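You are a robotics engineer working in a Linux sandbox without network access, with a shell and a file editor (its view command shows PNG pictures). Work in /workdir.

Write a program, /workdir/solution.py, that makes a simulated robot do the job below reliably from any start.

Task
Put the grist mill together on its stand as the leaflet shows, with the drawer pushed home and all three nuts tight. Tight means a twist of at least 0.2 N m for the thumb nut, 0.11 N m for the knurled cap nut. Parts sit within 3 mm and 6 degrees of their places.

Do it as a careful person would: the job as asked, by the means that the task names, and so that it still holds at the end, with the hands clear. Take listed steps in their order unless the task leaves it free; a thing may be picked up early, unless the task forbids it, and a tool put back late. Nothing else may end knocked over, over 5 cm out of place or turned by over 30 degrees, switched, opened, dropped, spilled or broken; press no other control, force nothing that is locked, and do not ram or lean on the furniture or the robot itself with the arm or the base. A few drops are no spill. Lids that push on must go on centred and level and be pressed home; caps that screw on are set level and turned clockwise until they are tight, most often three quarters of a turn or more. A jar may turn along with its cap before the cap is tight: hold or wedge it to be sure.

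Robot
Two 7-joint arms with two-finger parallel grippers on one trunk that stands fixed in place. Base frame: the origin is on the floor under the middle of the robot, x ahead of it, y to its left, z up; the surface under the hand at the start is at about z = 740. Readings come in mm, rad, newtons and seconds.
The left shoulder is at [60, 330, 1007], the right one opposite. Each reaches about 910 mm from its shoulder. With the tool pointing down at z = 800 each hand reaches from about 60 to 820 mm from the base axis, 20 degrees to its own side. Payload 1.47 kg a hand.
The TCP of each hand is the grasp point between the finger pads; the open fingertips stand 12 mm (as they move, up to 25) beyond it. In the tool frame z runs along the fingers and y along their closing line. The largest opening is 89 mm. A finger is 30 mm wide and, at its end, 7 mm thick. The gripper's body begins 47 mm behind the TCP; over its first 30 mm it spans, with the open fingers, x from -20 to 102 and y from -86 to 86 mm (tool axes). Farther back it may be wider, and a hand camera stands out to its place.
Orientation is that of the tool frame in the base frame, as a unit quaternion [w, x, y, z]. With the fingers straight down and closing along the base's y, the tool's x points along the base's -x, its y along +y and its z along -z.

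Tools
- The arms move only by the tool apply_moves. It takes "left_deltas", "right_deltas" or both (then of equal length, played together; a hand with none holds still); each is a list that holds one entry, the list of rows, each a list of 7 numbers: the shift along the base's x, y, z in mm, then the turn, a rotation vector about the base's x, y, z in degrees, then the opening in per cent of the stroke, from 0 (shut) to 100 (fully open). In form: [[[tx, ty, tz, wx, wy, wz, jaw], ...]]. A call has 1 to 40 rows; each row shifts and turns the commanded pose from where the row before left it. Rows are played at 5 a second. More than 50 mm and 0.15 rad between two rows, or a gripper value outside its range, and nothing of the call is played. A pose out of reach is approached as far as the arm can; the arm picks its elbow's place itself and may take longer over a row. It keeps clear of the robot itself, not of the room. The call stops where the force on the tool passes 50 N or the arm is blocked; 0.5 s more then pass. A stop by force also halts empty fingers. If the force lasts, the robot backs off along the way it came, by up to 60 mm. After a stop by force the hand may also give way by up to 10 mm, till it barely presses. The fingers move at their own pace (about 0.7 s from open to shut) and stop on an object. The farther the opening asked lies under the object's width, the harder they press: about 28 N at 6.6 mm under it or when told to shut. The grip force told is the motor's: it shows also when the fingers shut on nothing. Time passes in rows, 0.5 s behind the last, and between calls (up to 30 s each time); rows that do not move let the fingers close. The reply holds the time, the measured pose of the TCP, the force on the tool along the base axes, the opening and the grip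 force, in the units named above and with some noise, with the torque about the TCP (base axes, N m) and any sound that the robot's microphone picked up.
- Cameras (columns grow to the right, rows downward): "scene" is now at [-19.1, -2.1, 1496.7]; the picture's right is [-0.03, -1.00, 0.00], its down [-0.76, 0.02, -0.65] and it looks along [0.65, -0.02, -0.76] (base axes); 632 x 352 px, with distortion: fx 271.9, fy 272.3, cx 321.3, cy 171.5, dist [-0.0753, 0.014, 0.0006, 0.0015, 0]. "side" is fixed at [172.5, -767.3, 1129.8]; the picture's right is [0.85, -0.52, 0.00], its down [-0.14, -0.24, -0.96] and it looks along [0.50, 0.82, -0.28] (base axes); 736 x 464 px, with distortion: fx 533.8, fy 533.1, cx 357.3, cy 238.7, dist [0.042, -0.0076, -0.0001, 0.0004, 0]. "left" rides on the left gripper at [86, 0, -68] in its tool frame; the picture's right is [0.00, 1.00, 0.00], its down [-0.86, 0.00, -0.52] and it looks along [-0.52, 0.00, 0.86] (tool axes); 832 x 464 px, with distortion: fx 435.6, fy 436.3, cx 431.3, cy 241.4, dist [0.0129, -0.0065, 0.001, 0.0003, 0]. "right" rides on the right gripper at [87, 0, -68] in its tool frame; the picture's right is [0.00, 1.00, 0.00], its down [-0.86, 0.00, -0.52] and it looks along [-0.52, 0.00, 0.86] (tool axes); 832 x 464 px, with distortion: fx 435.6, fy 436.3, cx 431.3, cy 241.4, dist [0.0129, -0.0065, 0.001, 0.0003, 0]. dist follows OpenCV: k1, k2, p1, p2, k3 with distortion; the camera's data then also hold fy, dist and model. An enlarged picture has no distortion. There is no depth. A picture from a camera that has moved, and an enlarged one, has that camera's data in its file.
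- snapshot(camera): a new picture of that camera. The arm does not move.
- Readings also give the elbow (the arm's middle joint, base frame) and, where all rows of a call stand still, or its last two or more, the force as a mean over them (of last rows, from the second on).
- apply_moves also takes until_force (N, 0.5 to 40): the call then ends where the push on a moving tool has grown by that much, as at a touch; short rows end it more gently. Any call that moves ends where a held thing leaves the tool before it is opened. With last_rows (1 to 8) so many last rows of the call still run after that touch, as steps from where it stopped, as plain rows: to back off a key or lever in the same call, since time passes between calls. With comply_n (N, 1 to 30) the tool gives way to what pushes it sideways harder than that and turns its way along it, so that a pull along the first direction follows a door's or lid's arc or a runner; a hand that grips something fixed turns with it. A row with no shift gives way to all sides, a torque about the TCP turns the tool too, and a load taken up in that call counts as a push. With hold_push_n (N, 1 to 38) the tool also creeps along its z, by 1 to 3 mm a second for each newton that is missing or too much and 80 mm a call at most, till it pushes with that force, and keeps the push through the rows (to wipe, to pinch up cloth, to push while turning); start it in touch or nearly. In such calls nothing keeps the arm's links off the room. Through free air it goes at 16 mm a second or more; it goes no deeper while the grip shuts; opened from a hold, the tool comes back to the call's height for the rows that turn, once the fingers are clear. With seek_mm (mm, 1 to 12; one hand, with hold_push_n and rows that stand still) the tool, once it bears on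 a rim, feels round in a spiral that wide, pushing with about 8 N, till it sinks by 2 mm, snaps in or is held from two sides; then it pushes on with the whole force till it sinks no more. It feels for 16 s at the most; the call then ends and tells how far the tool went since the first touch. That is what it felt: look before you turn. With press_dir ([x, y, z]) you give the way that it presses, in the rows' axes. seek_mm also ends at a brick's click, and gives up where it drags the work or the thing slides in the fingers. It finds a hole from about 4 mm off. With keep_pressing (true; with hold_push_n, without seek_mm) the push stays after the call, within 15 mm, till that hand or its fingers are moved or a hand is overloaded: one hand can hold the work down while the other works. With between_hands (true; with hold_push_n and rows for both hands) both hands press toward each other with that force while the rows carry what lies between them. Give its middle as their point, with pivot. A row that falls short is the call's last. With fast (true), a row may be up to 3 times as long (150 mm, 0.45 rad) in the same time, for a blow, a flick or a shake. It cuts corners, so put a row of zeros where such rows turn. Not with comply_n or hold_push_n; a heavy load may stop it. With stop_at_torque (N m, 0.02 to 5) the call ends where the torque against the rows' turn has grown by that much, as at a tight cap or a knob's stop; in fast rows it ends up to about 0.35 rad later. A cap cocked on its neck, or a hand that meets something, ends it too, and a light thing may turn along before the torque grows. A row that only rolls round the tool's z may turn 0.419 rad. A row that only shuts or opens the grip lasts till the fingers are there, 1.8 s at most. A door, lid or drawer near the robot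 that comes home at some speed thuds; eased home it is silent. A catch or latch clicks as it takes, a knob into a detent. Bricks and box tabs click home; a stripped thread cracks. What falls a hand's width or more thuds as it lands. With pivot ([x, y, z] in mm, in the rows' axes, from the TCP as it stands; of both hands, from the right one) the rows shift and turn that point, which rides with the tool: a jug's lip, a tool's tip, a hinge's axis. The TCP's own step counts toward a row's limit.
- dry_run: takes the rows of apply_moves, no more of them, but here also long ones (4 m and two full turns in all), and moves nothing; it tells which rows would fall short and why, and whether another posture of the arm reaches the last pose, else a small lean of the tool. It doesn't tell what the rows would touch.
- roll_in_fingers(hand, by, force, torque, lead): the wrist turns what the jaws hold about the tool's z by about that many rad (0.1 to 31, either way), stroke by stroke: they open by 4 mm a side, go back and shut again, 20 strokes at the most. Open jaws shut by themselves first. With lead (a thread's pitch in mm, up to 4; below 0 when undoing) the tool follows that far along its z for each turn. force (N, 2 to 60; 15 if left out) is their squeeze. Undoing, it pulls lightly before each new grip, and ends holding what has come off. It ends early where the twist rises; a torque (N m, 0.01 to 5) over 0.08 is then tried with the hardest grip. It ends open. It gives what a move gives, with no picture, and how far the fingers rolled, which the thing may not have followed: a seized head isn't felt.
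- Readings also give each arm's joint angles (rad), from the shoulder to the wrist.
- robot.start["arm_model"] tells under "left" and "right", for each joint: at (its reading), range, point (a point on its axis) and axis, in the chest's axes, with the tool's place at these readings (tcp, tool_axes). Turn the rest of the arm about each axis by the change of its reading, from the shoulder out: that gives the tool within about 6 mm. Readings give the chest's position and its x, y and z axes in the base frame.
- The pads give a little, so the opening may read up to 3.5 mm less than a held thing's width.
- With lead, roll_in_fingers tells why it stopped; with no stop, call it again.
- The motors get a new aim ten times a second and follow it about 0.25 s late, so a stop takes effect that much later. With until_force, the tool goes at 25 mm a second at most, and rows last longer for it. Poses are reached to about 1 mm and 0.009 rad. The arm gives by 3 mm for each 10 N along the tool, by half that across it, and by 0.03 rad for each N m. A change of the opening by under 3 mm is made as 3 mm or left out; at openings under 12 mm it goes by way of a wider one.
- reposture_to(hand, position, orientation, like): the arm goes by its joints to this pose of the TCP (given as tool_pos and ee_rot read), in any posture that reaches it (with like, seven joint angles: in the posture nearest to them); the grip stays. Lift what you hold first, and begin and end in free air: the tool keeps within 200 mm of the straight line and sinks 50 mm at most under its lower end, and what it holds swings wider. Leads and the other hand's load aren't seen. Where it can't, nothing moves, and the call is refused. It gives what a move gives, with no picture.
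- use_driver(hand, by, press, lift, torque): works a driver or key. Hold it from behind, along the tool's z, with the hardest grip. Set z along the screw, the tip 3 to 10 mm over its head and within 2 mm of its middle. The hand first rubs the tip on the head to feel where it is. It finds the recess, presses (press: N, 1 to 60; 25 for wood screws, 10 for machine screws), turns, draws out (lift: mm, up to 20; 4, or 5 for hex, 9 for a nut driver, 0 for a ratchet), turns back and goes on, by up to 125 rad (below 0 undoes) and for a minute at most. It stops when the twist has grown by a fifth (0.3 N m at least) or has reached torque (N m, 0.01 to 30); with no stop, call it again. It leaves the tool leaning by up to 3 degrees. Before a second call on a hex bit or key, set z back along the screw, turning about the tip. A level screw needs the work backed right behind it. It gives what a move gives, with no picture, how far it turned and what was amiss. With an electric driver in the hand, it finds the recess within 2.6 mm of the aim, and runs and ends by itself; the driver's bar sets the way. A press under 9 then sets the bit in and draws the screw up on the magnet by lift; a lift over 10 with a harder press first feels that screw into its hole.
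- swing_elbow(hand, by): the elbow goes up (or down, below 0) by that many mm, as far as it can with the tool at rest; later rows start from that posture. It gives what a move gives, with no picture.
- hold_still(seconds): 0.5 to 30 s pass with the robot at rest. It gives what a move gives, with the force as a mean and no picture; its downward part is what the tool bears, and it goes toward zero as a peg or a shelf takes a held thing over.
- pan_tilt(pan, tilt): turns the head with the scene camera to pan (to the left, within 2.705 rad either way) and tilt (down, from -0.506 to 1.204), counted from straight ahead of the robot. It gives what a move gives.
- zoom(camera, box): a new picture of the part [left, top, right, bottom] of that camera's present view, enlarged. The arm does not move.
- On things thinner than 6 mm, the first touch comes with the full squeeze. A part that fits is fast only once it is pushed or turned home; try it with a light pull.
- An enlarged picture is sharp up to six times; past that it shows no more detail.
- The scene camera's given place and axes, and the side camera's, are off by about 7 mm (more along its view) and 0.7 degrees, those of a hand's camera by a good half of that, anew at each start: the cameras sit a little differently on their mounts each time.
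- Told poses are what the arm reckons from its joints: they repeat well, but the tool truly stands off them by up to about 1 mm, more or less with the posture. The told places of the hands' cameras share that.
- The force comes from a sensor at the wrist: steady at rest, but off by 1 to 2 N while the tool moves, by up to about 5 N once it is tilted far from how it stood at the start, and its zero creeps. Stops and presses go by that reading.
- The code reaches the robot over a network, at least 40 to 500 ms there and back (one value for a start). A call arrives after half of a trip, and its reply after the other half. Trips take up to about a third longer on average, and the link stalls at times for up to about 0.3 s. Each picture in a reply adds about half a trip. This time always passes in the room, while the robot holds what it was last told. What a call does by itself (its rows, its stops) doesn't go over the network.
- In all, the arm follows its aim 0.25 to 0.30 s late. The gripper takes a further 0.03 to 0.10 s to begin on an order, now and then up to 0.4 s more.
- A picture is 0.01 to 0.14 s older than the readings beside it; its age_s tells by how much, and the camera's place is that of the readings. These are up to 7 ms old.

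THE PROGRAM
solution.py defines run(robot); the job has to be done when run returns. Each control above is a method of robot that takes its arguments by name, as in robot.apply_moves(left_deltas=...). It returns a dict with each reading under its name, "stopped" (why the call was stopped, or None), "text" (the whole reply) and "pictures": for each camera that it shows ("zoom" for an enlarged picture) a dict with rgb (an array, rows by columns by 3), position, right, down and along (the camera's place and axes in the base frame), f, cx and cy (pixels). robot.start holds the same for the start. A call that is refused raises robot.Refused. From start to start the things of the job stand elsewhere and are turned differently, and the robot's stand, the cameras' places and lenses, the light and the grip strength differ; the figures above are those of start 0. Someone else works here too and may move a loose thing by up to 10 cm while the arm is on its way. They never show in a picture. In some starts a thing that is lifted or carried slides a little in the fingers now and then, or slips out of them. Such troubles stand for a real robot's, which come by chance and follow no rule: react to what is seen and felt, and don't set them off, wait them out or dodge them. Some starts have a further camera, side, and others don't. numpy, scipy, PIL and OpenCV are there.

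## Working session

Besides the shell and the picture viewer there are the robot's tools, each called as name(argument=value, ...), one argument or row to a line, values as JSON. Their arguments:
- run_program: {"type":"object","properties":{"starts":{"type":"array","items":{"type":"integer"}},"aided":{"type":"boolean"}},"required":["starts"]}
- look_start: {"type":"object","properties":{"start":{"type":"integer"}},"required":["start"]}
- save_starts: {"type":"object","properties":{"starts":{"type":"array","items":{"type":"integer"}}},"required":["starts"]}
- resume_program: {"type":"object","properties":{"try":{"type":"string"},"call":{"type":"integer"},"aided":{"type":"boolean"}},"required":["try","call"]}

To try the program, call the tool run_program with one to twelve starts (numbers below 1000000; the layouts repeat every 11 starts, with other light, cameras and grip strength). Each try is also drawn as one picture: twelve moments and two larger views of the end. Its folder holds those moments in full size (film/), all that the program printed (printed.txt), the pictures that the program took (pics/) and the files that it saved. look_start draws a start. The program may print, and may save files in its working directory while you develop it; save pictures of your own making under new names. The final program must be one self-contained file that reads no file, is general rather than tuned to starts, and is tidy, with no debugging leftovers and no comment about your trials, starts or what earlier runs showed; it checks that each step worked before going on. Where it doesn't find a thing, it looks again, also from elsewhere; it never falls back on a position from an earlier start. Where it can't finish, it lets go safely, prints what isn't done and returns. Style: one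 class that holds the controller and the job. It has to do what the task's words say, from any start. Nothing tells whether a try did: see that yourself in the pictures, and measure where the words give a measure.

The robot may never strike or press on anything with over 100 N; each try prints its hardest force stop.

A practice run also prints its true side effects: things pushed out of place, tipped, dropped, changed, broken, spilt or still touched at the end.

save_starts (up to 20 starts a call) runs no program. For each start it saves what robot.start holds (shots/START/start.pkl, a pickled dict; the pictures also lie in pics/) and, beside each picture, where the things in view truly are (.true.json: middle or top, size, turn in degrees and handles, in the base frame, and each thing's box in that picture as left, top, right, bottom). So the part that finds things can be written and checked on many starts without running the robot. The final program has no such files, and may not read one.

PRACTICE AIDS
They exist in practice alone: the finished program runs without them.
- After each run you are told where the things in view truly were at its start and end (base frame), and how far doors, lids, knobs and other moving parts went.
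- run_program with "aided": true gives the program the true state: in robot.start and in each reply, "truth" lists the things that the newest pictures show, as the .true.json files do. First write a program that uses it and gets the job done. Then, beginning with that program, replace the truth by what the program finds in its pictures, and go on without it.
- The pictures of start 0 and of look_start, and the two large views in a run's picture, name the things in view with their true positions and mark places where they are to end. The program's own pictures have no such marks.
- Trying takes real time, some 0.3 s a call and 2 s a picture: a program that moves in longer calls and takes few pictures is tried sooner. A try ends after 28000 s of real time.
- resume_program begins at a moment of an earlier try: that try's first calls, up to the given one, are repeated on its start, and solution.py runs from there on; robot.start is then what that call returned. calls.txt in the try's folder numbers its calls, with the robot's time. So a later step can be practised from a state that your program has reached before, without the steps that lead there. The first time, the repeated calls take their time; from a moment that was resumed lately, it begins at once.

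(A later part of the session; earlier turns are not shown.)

```bash
cd /workdir; cat src/d_vision.py
```

```text
# ---------------------------------------------------------------- fitting models to pictures

SEEN = 0.3


def view_of(picture):
    """A picture without distortion, with its camera's pose and lens."""
    camera = shift(*picture["position"])
    camera[:3, :3] = Rotation.from_matrix(np.stack([picture[k] for k in ("right", "down", "along")], 1)).as_matrix()
    lens = np.array([[picture["f"], 0, picture["cx"]], [0, picture.get("fy", picture["f"]), picture["cy"]], [0, 0, 1]])
    rgb = np.ascontiguousarray(picture["rgb"])
    if "dist" in picture:
        rgb = cv2.undistort(rgb, lens, np.array(picture["dist"], float))
    image = np.log(cv2.GaussianBlur(rgb.astype(np.float32), (0, 0), 0.9) + 25)
    return Record(rgb=rgb, image=image, lens=lens, camera=camera, screens=[], slopes={})


def project(view, points, camera=None):
    local = carry(inverse(view.camera if camera is None else camera), points) @ view.lens.T
    return local[..., :2] / np.maximum(local[..., 2:], 1.0)


def magnification(view, point):
    """Pixels per mm at a point."""
    return view.lens[0, 0] / max(30.0, (point - view.camera[:3, 3]) @ view.camera[:3, 2])


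def sample(image, pixels):
    flat = pixels.reshape(-1, 2).astype(np.float32)
    padded = np.resize(flat, (-(-len(flat) // 1000) * 1000, 2)).reshape(-1, 1000, 2)
    values = cv2.remap(image, padded, None, cv2.INTER_LINEAR, borderMode=cv2.BORDER_REPLICATE)
    return values.reshape(-1, image.shape[2])[:len(flat)].reshape(*pixels.shape[:-1], -1)


def hidden(solids, points, eye):
    """Which points the solids hide from the eye."""
    rays = eye - points
    length = np.linalg.norm(rays, axis=1, keepdims=True)
    rays, blocked = rays / length, np.zeros(len(points), bool)
    for solid in solids:
        start, heading = (points - solid.pose[:3, 3]) @ solid.pose[:3, :3], rays @ solid.pose[:3, :3] + 1e-9
        crossings = np.stack([(side * solid.half - start) / heading for side in BOTH])
        enter = np.maximum(crossings.min(0).max(1), 0.8)
        leave = np.minimum(crossings.max(0).min(1), length[:, 0] - 30)
        near = np.flatnonzero((leave > enter) & ~blocked)
        steps = enter[near, None] + (leave - enter)[near, None] * np.linspace(0, 1, 24) ** 1.5
        blocked[near] = (distance([solid], points[near, None] + rays[near, None] * steps[..., None]) < -0.25).any(1)
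    return blocked


def visible_edges(view, model, pose):
    """Place in the model's frame, pixel, image normal and length in pixels of each edge sample that the view shows."""
    eye = view.camera[:3, 3]
    samples = outline(model, carry(inverse(pose), eye))
    points = carry(pose, samples[:, :3])
    pixels = project(view, points)
    tangents = 10 * (project(view, carry(pose, samples[:, :3] + 0.1 * samples[:, 3:])) - pixels)
    lengths = np.linalg.norm(tangents, axis=1) + 1e-9
    shown = ((pixels > 6) & (pixels < np.array(view.image.shape[1::-1]) - 7)).all(1)
    shown[shown] = ~hidden(moved(pose, model.solids) + view.screens, points[shown], eye)
    return samples[shown, :3], pixels[shown], (tangents[:, ::-1] * [1, -1] / lengths[:, None])[shown], lengths[shown]


def slopes(view, blur):
    """Each pixel's edge direction as a doubled angle, of length about one on any clear edge."""
    blur = 0.7 * 1.4 ** max(0, round(math.log(blur / 0.7, 1.4)))
    if blur not in view.slopes:
        smooth = cv2.GaussianBlur(view.image, (0, 0), blur)
        gx, gy = (cv2.Sobel(smooth, -1, dx, 1 - dx) * (blur + 0.7) / 4 for dx in (1, 0))
        xx, xy, yy = (gx * gx).sum(2), (gx * gy).sum(2), (gy * gy).sum(2)
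        view.slopes[blur] = np.stack([xx - yy, 2 * xy], 2) / (xx + yy + 0.15 ** 2)[..., None]
    return view.slopes[blur]


def doubled(normals):
    return np.stack([normals[:, 0] ** 2 - normals[:, 1] ** 2, 2 * normals[:, 0] * normals[:, 1]], 1)


def search(views, model, poses, reach, rise=0):
    """The poses, each slid by up to reach and raised by up to rise (mm) to suit the pictures' edges, the best first."""
    scale = max(magnification(view, poses[0][:3, 3]) for view in views)
    stride = max(1 / scale, reach / 10)
    ticks = np.arange(-math.ceil(reach / stride), math.ceil(reach / stride) + 1) * stride
    slides = np.stack(np.meshgrid(ticks, ticks, np.arange(0, rise + 0.1, 2 * stride)), -1).reshape(-1, 3)
    found = []
    for pose in poses:
        scores, count = np.zeros(len(slides)), 12
        for view in views:
            points, pixels, normals, _ = visible_edges(view, model, pose)
            if len(points) >= 12:
                middle = carry(pose, points.mean(0))
                step = stride * magnification(view, middle)
                moves = np.round((project(view, middle + slides) - project(view, middle)) / step)
                _, first, index = np.unique(moves @ [1e4, 1], return_index=True, return_inverse=True)
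                edges = sample(slopes(view, 0.6 * step), pixels + step * moves[first, None])
                scores += np.einsum("gpk,pk->g", edges, doubled(normals))[index]
                count += len(points)
        found.append((scores.max() / count, shift(*slides[scores.argmax()]) @ pose if count > 12 else pose))
    return [pose for _, pose in sorted(found, key=lambda pair: -pair[0])]


def nearest_edges(view, pixels, normals, reach):
    """Offset and weight of the likeliest edge within reach (pixels) of each sample."""
    offsets = np.arange(-math.ceil(reach) - 1, math.ceil(reach) + 1.1, 0.5)
    along = normals[:, ::-1] * [1, -1]
    centres = pixels[:, None] + offsets[:, None] * normals[:, None]
    change = sum(sample(view.image, centres + (step * along + normals)[:, None])
                 - sample(view.image, centres + (step * along - normals)[:, None]) for step in (-2, 0, 2))
    strength = np.linalg.norm(change, axis=-1) / 3
    before, middle, after = strength[:, :-2], strength[:, 1:-1], strength[:, 2:]
    peaks = np.where((middle >= before) & (middle > after), middle, 0)
    best = (np.sqrt(peaks) * np.exp(-(offsets[1:-1] / reach) ** 2)).argmax(1)
    rows = np.arange(len(pixels))
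    a, b, c = before[rows, best], middle[rows, best], after[rows, best]
    found = offsets[1:-1][best] + 0.25 * np.clip((a - c) / np.minimum(a - 2 * b + c, -1e-6), -1, 1)
    return found, np.clip((peaks[rows, best] - 0.03) / 0.09, 0, 1)


def least_squares(residuals, start, weights, scale, prior):
    """Robust Gauss-Newton; prior holds each unknown's spread about zero."""
    values, prior = np.array(start, float), np.maximum(prior, 1e-4)
    for _ in range(4):
        now = residuals(values)
        jacobian = np.stack([(residuals(values + 0.01 * unit) - now) / 0.01 for unit in np.eye(len(values))], 1)
        trust = weights / (1 + (now / scale) ** 2) ** 2
        normal = jacobian.T @ (jacobian * trust[:, None]) + np.diag(prior ** -2.0)
        values -= np.linalg.solve(normal, jacobian.T @ (trust * now) + values * prior ** -2.0)
    return values


def nudge(values):
    return shift(*values[:3]) @ spin(values[3:])


def match_edges(view, model, pose, reach):
    """The model's visible edge samples with the picture's edges that lie within reach (mm); None if too few show."""
    points, pixels, normals, lengths = visible_edges(view, model, pose)
    if len(points) < 12:
        return None
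    scale = magnification(view, carry(pose, points.mean(0)))
    reach = max(2.0 / scale, reach)
    offsets, clarity = nearest_edges(view, pixels, normals, reach * scale)
    return Record(view=view, points=points, pixels=pixels + offsets[:, None] * normals, normals=normals, scale=scale, reach=reach,
                  lengths=lengths / scale, clarity=clarity, weights=clarity * 20 / len(points) / (0.08 + 0.15 / scale) ** 2)


def misfit(match, pose, camera=None):
    """How far (mm) each matched edge sample lies beside its edge."""
    return ((project(match.view, carry(pose, match.points), camera) - match.pixels) * match.normals).sum(1) / match.scale


def refine(views, model, pose, spread, frame=None, reaches=(1.5, 1.0, 0.6, 0.4)):
    """Lay the model on the pictures' edges, moving it about a frame by about the spread (three mm, three degrees).

    The score is the share of its edges that the pictures bear out; the evidence weighs their length against the rest's.
    """
    frame = pose if frame is None else frame
    inner, values = inverse(frame) @ pose, np.zeros(6)
    for reach in reaches:
        matches = [match for match in (match_edges(view, model, pose, reach) for view in views) if match]
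        if not matches:
            return Record(kind=model, pose=pose, score=0.0, evidence=-np.inf)
        values = least_squares(lambda v: np.concatenate([misfit(match, frame @ nudge(v) @ inner) for match in matches]), values,
                               np.concatenate([match.weights for match in matches]), matches[0].reach / 2, spread)
        pose = frame @ nudge(values) @ inner
    slack = 0.25 if len(views) == 1 else 0.45
    support = np.concatenate([match.clarity * np.exp(-(misfit(match, pose) / (slack + 0.7 / match.scale)) ** 2) for match in matches])
    return Record(kind=model, pose=pose, score=float(support.mean()), matches=matches,
                  evidence=np.concatenate([match.lengths for match in matches]) @ (support - SEEN) / len(matches))
```

```bash
cd /workdir; cat src/e_plan.py src/f_find.py
```

```text
# ---------------------------------------------------------------- the hand's shape and the room it needs

FULL_OPENING = 89.0
CAMERA_IN_TOOL = shift(86.5, 0, -67.5) @ spin([0, -31.15, 0]) @ turn(90)
MARGINS = (0, 2, 4, 7, 11, 16, 24)
MAP_CORNER, MAP_SIZE = np.array([100, -950]), (1100, 1750)
LINK_RADIUS = 55
LOW = 60


def fingertip(width):
    """How far the fingertips stand beyond the TCP."""
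    return math.sqrt(55 ** 2 - (width / 2 - 8.5) ** 2) - 29.6


def fingers(width, tip):
    half = width / 2
    return [block(-15, 15, s * half, s * (half + thick), tip - back, tip - front)
            for s in BOTH for thick, front, back in ((7, 0, 10), (13, 10, 40))]


def hand_body(width):
    tip, half = fingertip(width), width / 2
    links = [block(-across, across, s * inner, s * outer, tip - back, tip - front) for s in BOTH
             for across, inner, outer, front, back in ((15, half + 4, half + 24, 37, 72), (8, half + 20, half + 40, 48, 85),
                                                       (8, 45, half + 50, 58, 105))]
    return links + [block(-23, 30, -52, 52, -80, -47), block(-37, 37, -52, 52, -150, -80), tube(-260, -150, 42),
                    block(-56, -32, -17, 17, -120, -83), block(82, 112, -14, 14, -98, -66),
                    block(36, 62, -7, 7, -128, -102), block(62, 90, -7, 7, -112, -86)]


@functools.lru_cache(maxsize=None)
def hand_points(width, shut_to):
    """Points on the hand; the fourth column is 0 for those that may come close to what lies under them."""
    return np.vstack([np.insert(skin(fingers(width, fingertip(shut_to)), 6), 3, 0, 1),
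                      np.insert(skin(hand_body(width), 11), 3, 1, 1)])


def grip_pose(grip, lean):
    """The tool in the part's frame, with the middle of the pads' lowest stretch on the grip's point."""
    sin, cos = math.sin(math.radians(abs(lean))), math.cos(math.radians(lean))
    rise = grip.point[2] - grip.floor
    across = min(30, rise / max(sin, 1e-9)) / 2
    on_pad = shift(np.sign(lean) * (15 - across), 0, fingertip(grip.width) - (rise - across * sin) / cos)
    return shift(*grip.point) @ hand_down(grip.yaw, lean) @ inverse(on_pad)


def viewpoint(point, yaw, lean, reach):
    """The tool pose from which its camera looks at a point from that far away."""
    pose = hand_down(yaw, lean)
    return shift(*(point - carry(pose @ CAMERA_IN_TOOL, [0, 0, reach]))) @ pose


def terrain(solids, wall):
    """Maps of the solids' height over the table, widened by each margin; the tall solids; and the wall's y."""
    heights = np.zeros(MAP_SIZE, np.uint8)
    skins = [(skin([solid], 5 if solid.radii is not None else 1e3), solid) for solid in solids]
    for points, solid in sorted(skins, key=lambda pair: pair[0][:, 2].max()):
        top = int(np.clip(points[:, 2].max() - TABLE + 0.3, 0, 255))
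        corners = np.round((points[:, :2] - MAP_CORNER)[:, ::-1]).astype(np.int32)
        if solid.radii is not None and solid.radii[1].min() > 20 and solid.pose[2, 2] > 0.99:
            outer, inner = solid.radii[0].max(), solid.radii[1].min()
            centre = np.round((solid.pose[:2, 3] - MAP_CORNER)[::-1]).astype(int)
            cv2.circle(heights, tuple(map(int, centre)), round((outer + inner) / 2), top, round(outer - inner))
        else:
            cv2.fillConvexPoly(heights, cv2.convexHull(corners), top)
    maps = [heights]
    for growth in np.diff(MARGINS):
        maps.append(cv2.dilate(maps[-1], cv2.getStructuringElement(cv2.MORPH_ELLIPSE, (2 * growth + 1,) * 2)))
    return Record(maps=maps, tall=[solid for points, solid in skins if points[:, 2].max() > TABLE + LOW], wall=wall)


def map_cells(points):
    x, y = (np.clip(points[..., k] - MAP_CORNER[k] + 0.5, 0, MAP_SIZE[k] - 1).astype(int) for k in (0, 1))
    return x * MAP_SIZE[1] + y


def hand_clearance(room, tools, points):
    """For each tool pose, the widest margin that its points keep from the terrain and the wall; -1 if they touch."""
    world = points[:, :3] @ tools[:, :3, :3].transpose(0, 2, 1) + tools[:, None, :3, 3]
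    cells, height, beside = map_cells(world), world[..., 2] - TABLE, room.wall - 8 - world[..., 1].max(1)
    clearance = np.full(len(tools), -1)
    for margin, heights in zip(MARGINS, room.maps):
        clearance[(height - margin * points[:, 3] > heights.ravel()[cells]).all(1) & (beside > margin)] = margin
    return clearance


def arm_clearance(room, arm, joints):
    """For each row of joint angles, how far the elbow, forearm and wrist stay from the terrain, the wall and the robot."""
    _, points, axes = forward(arm, joints)
    elbow, wrist = points[:, 3], points[:, 5]
    links = [(elbow, 55 * axes[:, 3]), (wrist, 42 * axes[:, 5])]
    links += [(elbow + share * (wrist - elbow), 30 * axes[:, 3]) for share in (0.3, 0.55, 0.8)]
    centres = np.stack([point + side * across for side in (-1, 0, 1) for point, across in links], 1)
    gaps = np.minimum.reduce([distance(room.tall + arm.keep_out, centres), centres[..., 2] - TABLE - LOW,
                              room.wall - centres[..., 1]])
    return gaps.min(1) - LINK_RADIUS


def posture_cost(joints):
    """How near the arm is to being stretched out or to the end of its wrist roll."""
    roll = np.abs(joints[:, 6])
    return 10 * np.maximum(0.8 - joints[:, 3], 0) + 4 * np.maximum(roll - 2.6, 0) + np.where(roll > 2.96, np.inf, 0)


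def clearance_cost(clearance):
    return np.where(clearance < 2, np.inf, np.interp(clearance, (2, 4, 7, 11, 16), (9, 4, 1.5, 0.4, 0)))


def stances(room, arm, tools, points, lift):
    """What it costs to take each of some tool poses, by room and reach, and the posture that far above it."""
    flat = tools.reshape(-1, 4, 4)
    least = clearance_cost(hand_clearance(room, flat, points))
    costs, joints = np.full(len(flat), np.inf), np.zeros((len(flat), 7))
    for swivel in (0, 0.5, -0.5, 1.0, -1.0):
        trial = np.flatnonzero(least + abs(swivel) + 0.5 < costs)
        if not len(trial):
            break
        high, reached = postures(arm, shift(z=lift) @ flat[trial], swivel)
        low, also = solve(arm, flat[trial], high, 12)
        trial, high, low = (values[reached & also] for values in (trial, high, low))
        if len(trial):
            gap = arm_clearance(room, arm, np.vstack([high, low])).reshape(2, -1).min(0)
            total = least[trial] + np.maximum(posture_cost(high), posture_cost(low)) + abs(swivel) + clearance_cost((gap - 8) / 2)
            better = total < costs[trial]
            costs[trial[better]], joints[trial[better]] = total[better], high[better]
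    return costs.reshape(tools.shape[:-2]), joints.reshape(*tools.shape[:-2], 7)


# ---------------------------------------------------------------- finding things in pictures from above

CELL = 1.5
PLAN_CORNER, PLAN_SIZE = np.array([50.0, -760.0]), (710, 1020)
OVERHEAD = np.array([0, 0, 1e5])


def uncovered(view):
    """The pixels that none of the view's screens cover."""
    mask = np.zeros(view.image.shape[:2], np.float32)
    mask[6:-6, 6:-6] = 1
    for solid in view.screens:
        corners = np.clip(project(view, skin([solid], 25)), -1e4, 1e4).round().astype(np.int32)
        cv2.fillConvexPoly(mask, cv2.convexHull(corners), 0)
    return cv2.erode(mask, np.ones((5, 5)))


def overlaid(views, layers, height):
    """The mean of the views' layers in each cell of the plane at a height over the table; a layer's last channel is its weight."""
    cells = np.array([[0, CELL, PLAN_CORNER[0]], [CELL, 0, PLAN_CORNER[1]], [0, 0, TABLE + height], [0, 0, 1]])
    total = sum(cv2.warpPerspective(layer, view.lens @ inverse(view.camera)[:3] @ cells, PLAN_SIZE[::-1],
                                    flags=cv2.INTER_LINEAR | cv2.WARP_INVERSE_MAP) for view, layer in zip(views, layers))
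    return total[..., :-1] / (total[..., -1:] + 0.3)


def ground_plan(views):
    """A function of the height over the table: the views' mean edge direction in each cell of that plane."""
    layers = []
    for view in views:
        directions = (slopes(view, 0.7) @ [1, -1j]) * complex(*view.camera[:2, 0]) ** 2
        layers.append(np.float32(np.dstack([directions.real, directions.imag, np.ones(directions.shape)]) * uncovered(view)[..., None]))
    return functools.lru_cache(maxsize=None)(lambda height: overlaid(views, layers, height).view(np.complex64).ravel())


def leftovers(views, height, frame, bounds):
    """Where, within some bounds of a frame, the views show a thing that none of their screens covers: its size and its middle."""
    layers = []
    for view in views:
        mask = uncovered(view)
        edges = cv2.GaussianBlur(np.linalg.norm(slopes(view, 0.7), axis=2) * mask, (0, 0), 3)
        layers.append(np.dstack([np.sqrt(edges) * mask, mask]))
    cells = np.insert(PLAN_CORNER + CELL * np.indices(PLAN_SIZE).transpose(1, 2, 0), 2, TABLE + height, 2)
    inside = distance(moved(frame, [block(*bounds, -200, 200)]), cells) < 0
    busy = np.uint8((overlaid(views, layers, height)[..., 0] > 0.42) & inside)
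    busy = cv2.morphologyEx(cv2.morphologyEx(busy, cv2.MORPH_OPEN, np.ones((4, 4))), cv2.MORPH_CLOSE, np.ones((7, 7)))
    count, labels = cv2.connectedComponents(busy)
    blobs = [cells[labels == label] for label in range(1, count)]
    return [(len(blob), (blob.min(0) + blob.max(0)) / 2) for blob in blobs], overlaid(views, layers, height)[..., 0] * inside


def sightings(plane, model, rest, yaws, count):
    """The likeliest few poses of a model that lies on the table as at rest, turned by one of the yaws."""
    samples = outline(model, carry(inverse(rest), OVERHEAD))
    points, tangents = carry(rest, samples[:, :3]), samples[:, 3:] @ rest[:3, :3].T
    shown = (np.abs(tangents[:, 2]) < 0.8) & ~hidden(moved(rest, model.solids), points, OVERHEAD)
    points, tangents = points[shown], tangents[shown, 0] + 1j * tangents[shown, 1]
    busy = (np.abs(plane(2 * round(points[:, 2].min() / 2) + 4)) > 0.25).reshape(PLAN_SIZE).astype(np.uint8)
    busy = cv2.morphologyEx(cv2.morphologyEx(busy, cv2.MORPH_OPEN, np.ones((2, 2))), cv2.MORPH_CLOSE, np.ones((45, 45)))
    lattice = np.zeros(PLAN_SIZE, bool)
    stride = 1 if len(yaws) == 1 else 2
    lattice[75:-75:stride, 75:-75:stride] = True
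    cells = np.flatnonzero(lattice & (busy > 0))
    scores = np.zeros((len(yaws), len(cells)), np.float32)
    for row, yaw in zip(scores, yaws):
        offsets = np.round(carry(turn(yaw), points)[:, :2] / CELL).astype(int) @ [PLAN_SIZE[1], 1]
        expected = -np.exp(-2j * (np.angle(tangents) + math.radians(yaw))).astype(np.complex64)
        for offset, height, direction in zip(offsets, 2 * np.round(points[:, 2] / 2), expected):
            row += (plane(height).take(cells + offset, mode="clip") * direction).real
    places = PLAN_CORNER + CELL * np.stack(np.unravel_index(cells, PLAN_SIZE), 1)
    poses = []
    for _ in range(count if len(cells) else 0):
        row, column = np.unravel_index(scores.argmax(), scores.shape)
        poses.append(upright(*places[column], TABLE, yaws[row]) @ rest)
        alike = np.abs(wrap(np.array(yaws) - yaws[row])) < 45
        scores[np.ix_(alike, np.hypot(*(places - places[column]).T) < 12)] = -np.inf
    return poses


def wrong_tint(view, model, pose):
    """From 0 to 1, how far a thing's colour is from the model's, which is warmer or cooler than the table."""
    under, table = sample(view.image, project(view, carry(pose, skin(model.solids, 4)))), view.image[::8, ::8]
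    warmth = np.median(under[:, 0] - under[:, 2]) - np.median(table[..., 0] - table[..., 2])
    return np.clip((0.1 - warmth) * model.tint / 0.15, 0, 1)


def confirm(views, model, pose):
    """A pose on the table as the views together give it, and how well they bear it out."""
    found = refine(views, model, pose, [2, 2, 0, 0, 0, 4], shift(*pose[:3, 3]), (3.5, 2, 1.5))
    if found.score:
        found.score -= 0.25 * np.mean([wrong_tint(match.view, model, found.pose) for match in found.matches])
    return found


def attitudes(kind, floor):
    """For each way in which a part can rest on the floor, that pose about its middle and the yaws that give it all its looks."""
    middle, radius = extent(kind, np.eye(4))
    stride = min(15, round(240 / radius))
    return [(lying(kind, rest @ shift(*-middle), floor),
             range(0, 360 if abs(rest[2, 2]) < 0.99 else kind.period if kind.period > 60 else 1, stride))
            for rest in [np.eye(4)] + kind.rests]


def jiggle(views, kind, pose):
    """A part's pose in any attitude near the given one."""
    middle = shift(*extent(kind, np.eye(4))[0])
    for angle in (24, 12, 12, 6):
        spins = [spin(angle * axis) for axis in np.vstack([np.zeros(3), np.eye(3), -np.eye(3)])]
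        pose = search(views, kind, [shift(z=-4) @ pose @ middle @ one @ inverse(middle) for one in spins], 5, 8)[0]
    return refine(views, kind, pose, [3, 3, 3, 5, 5, 5], pose @ middle, (3, 2, 1.5, 1, 0.7))


def pin_down(views, kind, point, floor):
    """How a part lies near a point: at rest on the floor, or propped on something."""
    middle, fits = extent(kind, np.eye(4))[0], []
    for rest, yaws in attitudes(kind, floor):
        poses = [upright(*point[:2], 0, yaw) @ rest for yaw in yaws]
        for pose in search(views, kind, poses, 14)[:3]:
            fit = refine(views, kind, pose, [3, 3, 0.3, 0.1, 0.1, 5], shift(*carry(pose, middle)), (3, 2, 1.5, 1, 0.7))
            fit.pose, fit.evidence = lying(kind, fit.pose, floor), 1.2 * fit.evidence
            fits.append(fit)
        for pose in search(views, kind, poses, 14, 42)[:3]:
            fit = jiggle(views, kind, pose)
            if carry(fit.pose, kind.hull)[:, 2].min() > floor - 3:
                fits.append(fit)
    for fit in fits:
        fit.evidence *= 1 - 0.5 * np.mean([wrong_tint(view, kind, fit.pose) for view in views])
    return max(fits, key=lambda fit: fit.evidence), fits


def overlap(a, b):
    (middle, radius), (other, more) = extent(a.kind, a.pose), extent(b.kind, b.pose)
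    if np.linalg.norm(middle - other) > radius + more:
        return False
    return min(distance(moved(p.pose, p.kind.solids), carry(q.pose, skin(q.kind.solids, 4))).min()
               for p, q in ((a, b), (b, a))) < -1 or np.hypot(*(middle - other)[:2]) < 12


def likeliest(candidates, wanted):
    """The candidates that together explain the most, with no more of a kind than are wanted and no two in one place."""
    candidates = [one for one in candidates if one.score > SEEN]
    if not candidates:
        return []
    rules = [([one.kind is kind for one in candidates], sum(kind is other for other in wanted)) for kind in wanted]
    rules += [([one is a or one is b for one in candidates], 1)
              for a, b in itertools.combinations(candidates, 2) if overlap(a, b)]
    rows, limits = zip(*rules)
    chosen = milp([SEEN - one.score for one in candidates], integrality=1, bounds=(0, 1),
                  constraints=(np.array(rows, float), 0, limits)).x
    return [one for one, share in zip(candidates, chosen) if share > 0.5]


def find_rack(views):
    poses = sightings(ground_plan(views), RACK, np.eye(4), range(0, 360, 3), 4)
    return max((confirm(views, RACK, pose) for pose in poses), key=lambda found: found.score)


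def find_parts(views, rack, wanted):
    """Those of the wanted kinds that stand upright on the table or in the rack."""
    plane, candidates = ground_plan(views), []
    for kind in {id(kind): kind for kind in wanted}.values():
        yaws = range(0, kind.period, 4) if kind.period > 60 else [0]
        poses = [pose for pose in sightings(plane, kind, np.eye(4), yaws, 8) if not overlap(rack, Record(kind=kind, pose=pose))]
        poses += [rack.pose @ slot for other, slot in RACK_SLOTS if other is kind]
        candidates += [confirm(views, kind, pose) for pose in poses]
    return likeliest(candidates, wanted)
```

```bash
cd /workdir; cat src/g_mill.py
```

```text
# ---------------------------------------------------------------- the robot and the job

LEANS = (0, -10, 10, -20, 20, -30, 30, -37, -42, 37, -48, 43, -55)
HOVER = 60.0
ATTEMPTS = 6
EASY = 12
STAND_VIEWS = ((90, -31, 330), (135, 0, 155), (180, -31, 260), (225, 0, 155), (270, -15, 300), (315, 0, 155), (20, 10, 170))
SURVEY = ((400, 100), (400, 300), (570, 200), (750, 300), (750, 100))
TALLEST = 150
SURROUNDINGS = [block(*sides, -STAND_HEIGHT, TALLEST - STAND_HEIGHT) for s in BOTH
                for sides in ((s * 130, s * 500, -700, 700), (-500, 500, s * 135, s * 700))]
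ON_TABLE = np.array([3, 3, 0, 0, 0, 3.0])


class Trouble(Exception):
    """Something didn't go as planned."""


class Mill:
    def __init__(self, robot):
        self.robot = robot
        self.readings = robot.start
        self.arms = {hand: arm_from(robot.start["arm_model"][hand], robot.start) for hand in SIDES}
        self.rests = {hand: shift(300, side * 360, 1100) @ hand_down(180, -20) for hand, side in SIDES.items()}
        for hand in SIDES:
            self.arms[OTHER[hand]].keep_out = moved(self.rests[hand], [block(-70, 125, -100, 100, -310, 30)])
        self.lenses = {hand: Record(size=np.array(picture["rgb"].shape[1::-1]), f=picture["f"],
                                    centre=np.array([picture["cx"], picture["cy"]]))
                       for hand, picture in robot.start["pictures"].items() if hand in SIDES}
        self.mounts = {hand: np.eye(4) for hand in SIDES}
        self.offsets = {hand: np.zeros(3) for hand in SIDES}
        self.aims = {hand: self.tool(hand) for hand in SIDES}
        self.havens = dict(self.aims)
        self.jaws = {hand: FULL_OPENING for hand in SIDES}
        self.held = {hand: None for hand in SIDES}
        self.stand = upright(650, 100, TABLE + STAND_HEIGHT)
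        self.fixtures = [layer(TALLEST)]
        self.rack = None
        self.loose = []
        self.fitted = {}

    # ------------------------------------------------------------ readings and motion

    def call(self, control, **arguments):
        reply = getattr(self.robot, control)(**arguments)
        if "left_tool_pos" in reply:
            self.readings = reply
        return reply

    def tool(self, hand):
        w, x, y, z = self.readings[hand + "_ee_rot"]
        pose = shift(*(self.readings[hand + "_tool_pos"] + self.offsets[hand]))
        pose[:3, :3] = Rotation.from_quat([x, y, z, w]).as_matrix()
        return pose

    def joints(self, hand):
        return np.array(self.readings[hand + "_joint angles"], float)

    def opening(self, hand):
        return self.readings[hand + "_gripper_width"]

    def force(self, hand):
        return np.array(self.readings[hand + "_ft_force"], float)

    def play(self, hand, rows, **options):
        """Play rows of shifts and turns with the jaws as last set; returns why the call stopped, if it did."""
        jaw = 100 * self.jaws[hand] / FULL_OPENING
        rows = [[*map(float, row), jaw] for row in rows]
        return self.call("apply_moves", **{hand + "_deltas": [rows]}, **options)["stopped"]

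    def move(self, hand, target, stride=20.0, **options):
        """Go straight to a pose; returns why the hand stopped short of it, if it did."""
        start = self.aims[hand]
        way = np.r_[target[:3, 3] - start[:3, 3], rotation_between(start, target)]
        count = min(40, math.ceil(max(np.linalg.norm(way[:3]) / stride, np.linalg.norm(way[3:]) / 7, 1)))
        stopped = self.play(hand, [way / count] * count, **options)
        tool = self.tool(hand)
        if not stopped:
            self.aims[hand] = target
        elif "on the row's line" in stopped and np.linalg.norm(way[:3]) > 1:
            part = way * ((tool[:3, 3] - start[:3, 3]) @ way[:3]) / (way[:3] @ way[:3])
            self.aims[hand] = shift(*(start[:3, 3] + part[:3])) @ spin(part[3:]) @ shift(*-start[:3, 3]) @ start
        else:
            self.aims[hand] = tool
        self.feel_load(hand, stopped)
        return stopped

    def feel_load(self, hand, stopped):
        """Make sure that what the hand should hold is still between its fingers."""
        if self.held[hand] and stopped and "leave" in stopped:
            self.call("hold_still", seconds=1.0)
        if self.held[hand] and self.opening(hand) < 1.5:
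            self.held[hand] = None
            raise Trouble("the part slipped out of the fingers")

    def rise(self, hand, height, **options):
        return self.move(hand, shift(z=height) @ self.aims[hand], **options)

    def set_jaws(self, hand, width):
        self.jaws[hand] = float(np.clip(width, 0, FULL_OPENING))
        self.play(hand, [np.zeros(6)])

    def parts(self, without=None):
        return [part for part in self.loose + list(self.fitted.values()) if part is not without]

    def solids(self, parts):
        return moved(self.stand, STAND.solids + FURNITURE) + self.fixtures + solids_of(parts)

    def room(self, parts, more=()):
        return terrain(self.solids(parts) + list(more), self.stand[1, 3] + WALL)

    def route(self, hand, goal):
        """Postures by way of which the arm gets to the goal with the most room for the least travel."""
        arm, start, load = self.arms[hand], self.joints(hand), self.held[hand]
        room = self.room(self.parts(), [layer(30)])
        points = hand_points(*[min(FULL_OPENING, round(self.opening(hand)))] * 2)
        if load:
            points = np.vstack([points, np.insert(skin(moved(load.in_hand, load.kind.solids), 8), 3, 1, 1)])

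        def cost(a, b):
            ends = forward(arm, [a, b])[0]
            length = np.linalg.norm(ends[0, :3, 3] - ends[1, :3, 3]) + 90 * np.abs(a - b).max()
            path = np.linspace(a, b, int(length / 18) + 3)[1:-1]
            gaps = np.minimum(hand_clearance(room, forward(arm, path)[0], points), arm_clearance(room, arm, path))
            return 100 + length + np.interp(gaps, (-1, *MARGINS), (1e5, 1e4, 900, 400, 150, 50, 10, 0)).sum()

        def lifted(joints):
            tool = forward(arm, joints)[0][0]
            inward = (arm.points[0] - tool[:3, 3]) * [1, 1, 0]
            poses = np.array([shift(*(share * inward)) @ shift(z=up) @ tool for share, up in (
                (0, 50), (0, 120), (0, 200), (0.15, 40), (0.15, 150), (0.3, 240))])
            found, reached = solve(arm, poses, [joints] * len(poses))
            return list(found[reached & (np.abs(found[:, 6]) < 3)])

        direct = cost(start, goal)
        if direct < 1000:
            return [goal]
        firsts = [(0, [])] + [(cost(start, via), [via]) for via in lifted(start)]
        lasts = [(0, [])] + [(cost(via, goal), [via]) for via in lifted(goal)]
        total, vias = min(((a + b + cost((first or [start])[0], (last or [goal])[0]), first + last)
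                           for a, first in firsts for b, last in lasts), key=lambda way: way[0])
        if total > 3e4:
            raise Trouble("there is no clear way for the arm")
        return vias + [goal]

    def reposture(self, hand, joints, splits=2):
        tool = forward(self.arms[hand], joints)[0][0]
        x, y, z, w = Rotation.from_matrix(tool[:3, :3]).as_quat().tolist()
        try:
            stopped = self.call("reposture_to", hand=hand, position=(tool[:3, 3] - self.offsets[hand]).tolist(),
                                orientation=[w, x, y, z], like=joints.tolist())["stopped"]
        except self.robot.Refused as refusal:
            if not splits:
                raise Trouble(f"the arm can't go there ({refusal})")
            self.reposture(hand, (self.joints(hand) + joints) / 2, splits - 1)
            return self.reposture(hand, joints, splits - 1)
        self.aims[hand] = self.tool(hand) if stopped else tool
        self.havens[hand] = shift(z=20 * bool(stopped)) @ self.aims[hand]
        self.feel_load(hand, stopped)
        if stopped:
            raise Trouble(stopped)

    def travel(self, hand, goal):
        for joints in self.route(hand, goal):
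            self.reposture(hand, joints)

    def park(self, hand):
        rest = postures(self.arms[hand], self.rests[hand])[0][0]
        if np.abs(self.joints(hand) - rest).max() > 0.3:
            self.travel(hand, rest)

    def take_turn(self, hand):
        """Send the other arm out of the way."""
        self.park(OTHER[hand])

    # ------------------------------------------------------------ planning

    def best_stance(self, hands, room, tools, points, lift):
        """Of some hands and tool poses, those with the most room and the easiest reach from that far above."""
        best = Record(cost=np.inf)
        for hand in hands:
            costs, joints = stances(room, self.arms[hand], tools, points, lift)
            index = costs.argmin()
            if costs[index] < best.cost:
                best = Record(cost=costs[index], hand=hand, index=index, tool=tools[index], joints=joints[index])
        return best

    def plan(self, room, part, goal, lift, fitting=False):
        """The best hand and grip to carry a part to a goal, which it enters from that far above."""
        kind, turns, best = part.kind, symmetries(part.kind), Record(cost=np.inf, part=part)
        choices = [grip for grip in kind.grips if grip.fits or not fitting]
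        widest = max(grip.width for grip in choices)
        width = min(FULL_OPENING, round(widest + 14))
        points = hand_points(width, widest)
        for lean, hand in itertools.product(LEANS, SIDES):
            base = abs(lean) / 12 + (lean > 0)
            holds = [(grip, grip_pose(grip, lean)) for grip in choices if base < best.cost]
            holds = [(grip, pose) for grip, pose in holds if distance(kind.solids, carry(pose, points[:, :3])).min() > 0.3]
            if not holds:
                continue
            poses = np.array([turns @ pose for _, pose in holds])
            put_costs, puts = stances(room, self.arms[hand], goal @ poses, points, lift)
            if base + put_costs.min() >= best.cost:
                continue
            pick_costs, picks = stances(room, self.arms[hand], part.pose @ poses, points, HOVER)
            costs = base + pick_costs.min(1) + put_costs.min(1) + [2 * (not grip.fits) for grip, _ in holds]
            k = costs.argmin()
            pick, put = pick_costs[k].argmin(), put_costs[k].argmin()
            if costs[k] < best.cost:
                best = Record(cost=costs[k], hand=hand, part=part, grip=holds[k][0], pose=holds[k][1], width=width, lean=lean,
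                              joints=picks[k, pick], turn=turns[pick], put=puts[k, put], goal=goal @ turns[put])
        return best

    # ------------------------------------------------------------ looking

    def look(self, hand, point=None, radius=None):
        """A picture from a hand's camera, enlarged round a point if one is given."""
        self.call("hold_still", seconds=0.5)
        if point is None:
            picture = self.call("snapshot", camera=hand)["pictures"][hand]
        else:
            lens = self.lenses[hand]
            *across, depth = carry(inverse(self.tool(hand) @ CAMERA_IN_TOOL @ self.mounts[hand]), point)
            half = lens.size * np.clip(lens.f * radius / depth / lens.size[1], 1 / 12, 0.498)
            middle = np.clip(lens.centre + lens.f * np.array(across) / depth, half, lens.size - half)
            box = np.r_[middle - half, middle + half].astype(int).tolist()
            picture = self.call("zoom", camera=hand, box=box)["pictures"]["zoom"]
        view, gap = view_of(picture), self.opening(hand)
        view.tool = view.camera @ inverse(CAMERA_IN_TOOL)
        view.tool[:3, 3] = self.tool(hand)[:3, 3]
        view.camera = view.tool @ CAMERA_IN_TOOL @ self.mounts[hand]
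        view.screens = moved(view.tool, [block(-16, 16, s * (gap / 2 - 0.5), s * (gap / 2 + 14), -50,
                                               fingertip(gap) + 1) for s in BOTH])
        return view

    def face(self, hands, tools):
        """Bring a camera to the easiest of some viewpoints; returns its hand, or None if none gets there."""
        points = hand_points(*[min(FULL_OPENING, round(max(map(self.opening, hands))))] * 2)
        stance = self.best_stance(hands, self.room(self.parts()), np.array(tools), points, 0)
        if np.isfinite(stance.cost):
            self.take_turn(stance.hand)
            self.travel(stance.hand, stance.joints)
            return stance.hand

    def look_down(self, hand, x, y):
        """A picture from high over a place on the table, or None if the arm can't get there."""
        if self.face([hand], [viewpoint([x, y, TABLE], 180, -31, reach) for reach in (430, 390)]):
            return self.look(hand)

    def look_round(self, point, radius):
        """Enlarged pictures of a place from high above it on three sides."""
        near = "left" if point[1] > self.stand[1, 3] else "right"
        views = []
        for slants in ([(0, -25), (0, -40)], *[[(s * 22, -back) for back in (-10, 5, 20, 32)] for s in BOTH]):
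            tools = [shift(*point) @ spin([*slant, 0]) @ viewpoint(np.zeros(3), 180, -31, reach)
                     for slant in slants for reach in (360, 420)]
            hand = self.face([near], tools) or self.face([OTHER[near]], tools)
            if hand:
                views.append(self.look(hand, point, radius))
        return views

    def find_stand(self):
        for hand, x, y in (("left", 620, 0), ("right", 620, 0), ("left", 690, 150), ("right", 690, -150), ("left", 520, 0)):
            views = [view for view in [self.look_down(hand, x, y)] if view]
            poses = sightings(ground_plan(views), STAND, shift(z=STAND_HEIGHT), range(-30, 31, 3), 3)
            for found in (confirm(views, STAND, pose) for pose in poses):
                if found.score > 0.42:
                    self.stand = found.pose
                    self.fixtures = moved(self.stand, SURROUNDINGS)
                    return
        raise Trouble("the stand isn't found")

    def calibrate(self):
        """Find how each camera sits on its hand, and where the stand is, from views of the stand from all sides."""
        sights = []
        for index, hand in enumerate(SIDES):
            self.set_jaws(hand, 0)
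            for yaw, lean, reach in STAND_VIEWS:
                middle = carry(self.stand, [0, 0, 20])
                if self.face([hand], [viewpoint(middle, SIDES[hand] * (yaw + more), lean, reach) for more in (0, 20, -20, 40, -40)]):
                    view = self.look(hand, middle, 125)
                    start = search(view, STAND, [self.stand], 14)
                    match = refine(view, STAND, start, [5, 5, 8, 1, 1, 2], reaches=(5, 3, 2, 1.2, 0.7, 0.5))
                    if match.score > 0.45:
                        sights.append((index, view, match))
        if min(sum(index == sight[0] for sight in sights) for index in (0, 1)) < 3:
            raise Trouble("the stand isn't seen well enough")

        def stand(values):
            return self.stand @ upright(values[0], values[1], 0, values[2])

        def residuals(values):
            hands = values[3:].reshape(2, 9)
            return np.concatenate([misfit(view, match, stand(values), shift(*hands[k, 6:]) @ view.camera @ nudge(hands[k, :6]))
                                   for k, view, match in sights])

        values, weights = np.zeros(21), np.concatenate([match.weights for _, _, match in sights]) / 10
        for scale in (10, 1.5, 0.5):
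            values = least_squares(residuals, values, weights, scale, [20, 20, 5] + 2 * [4, 4, 8, 0.5, 0.5, 0.5, 1, 1, 1.5])
        self.stand = stand(values)
        for hand, found in zip(SIDES, values[3:].reshape(2, 9)):
            self.mounts[hand], self.offsets[hand] = nudge(found[:6]), found[6:]
            self.aims[hand] = shift(*found[6:]) @ self.aims[hand]
```

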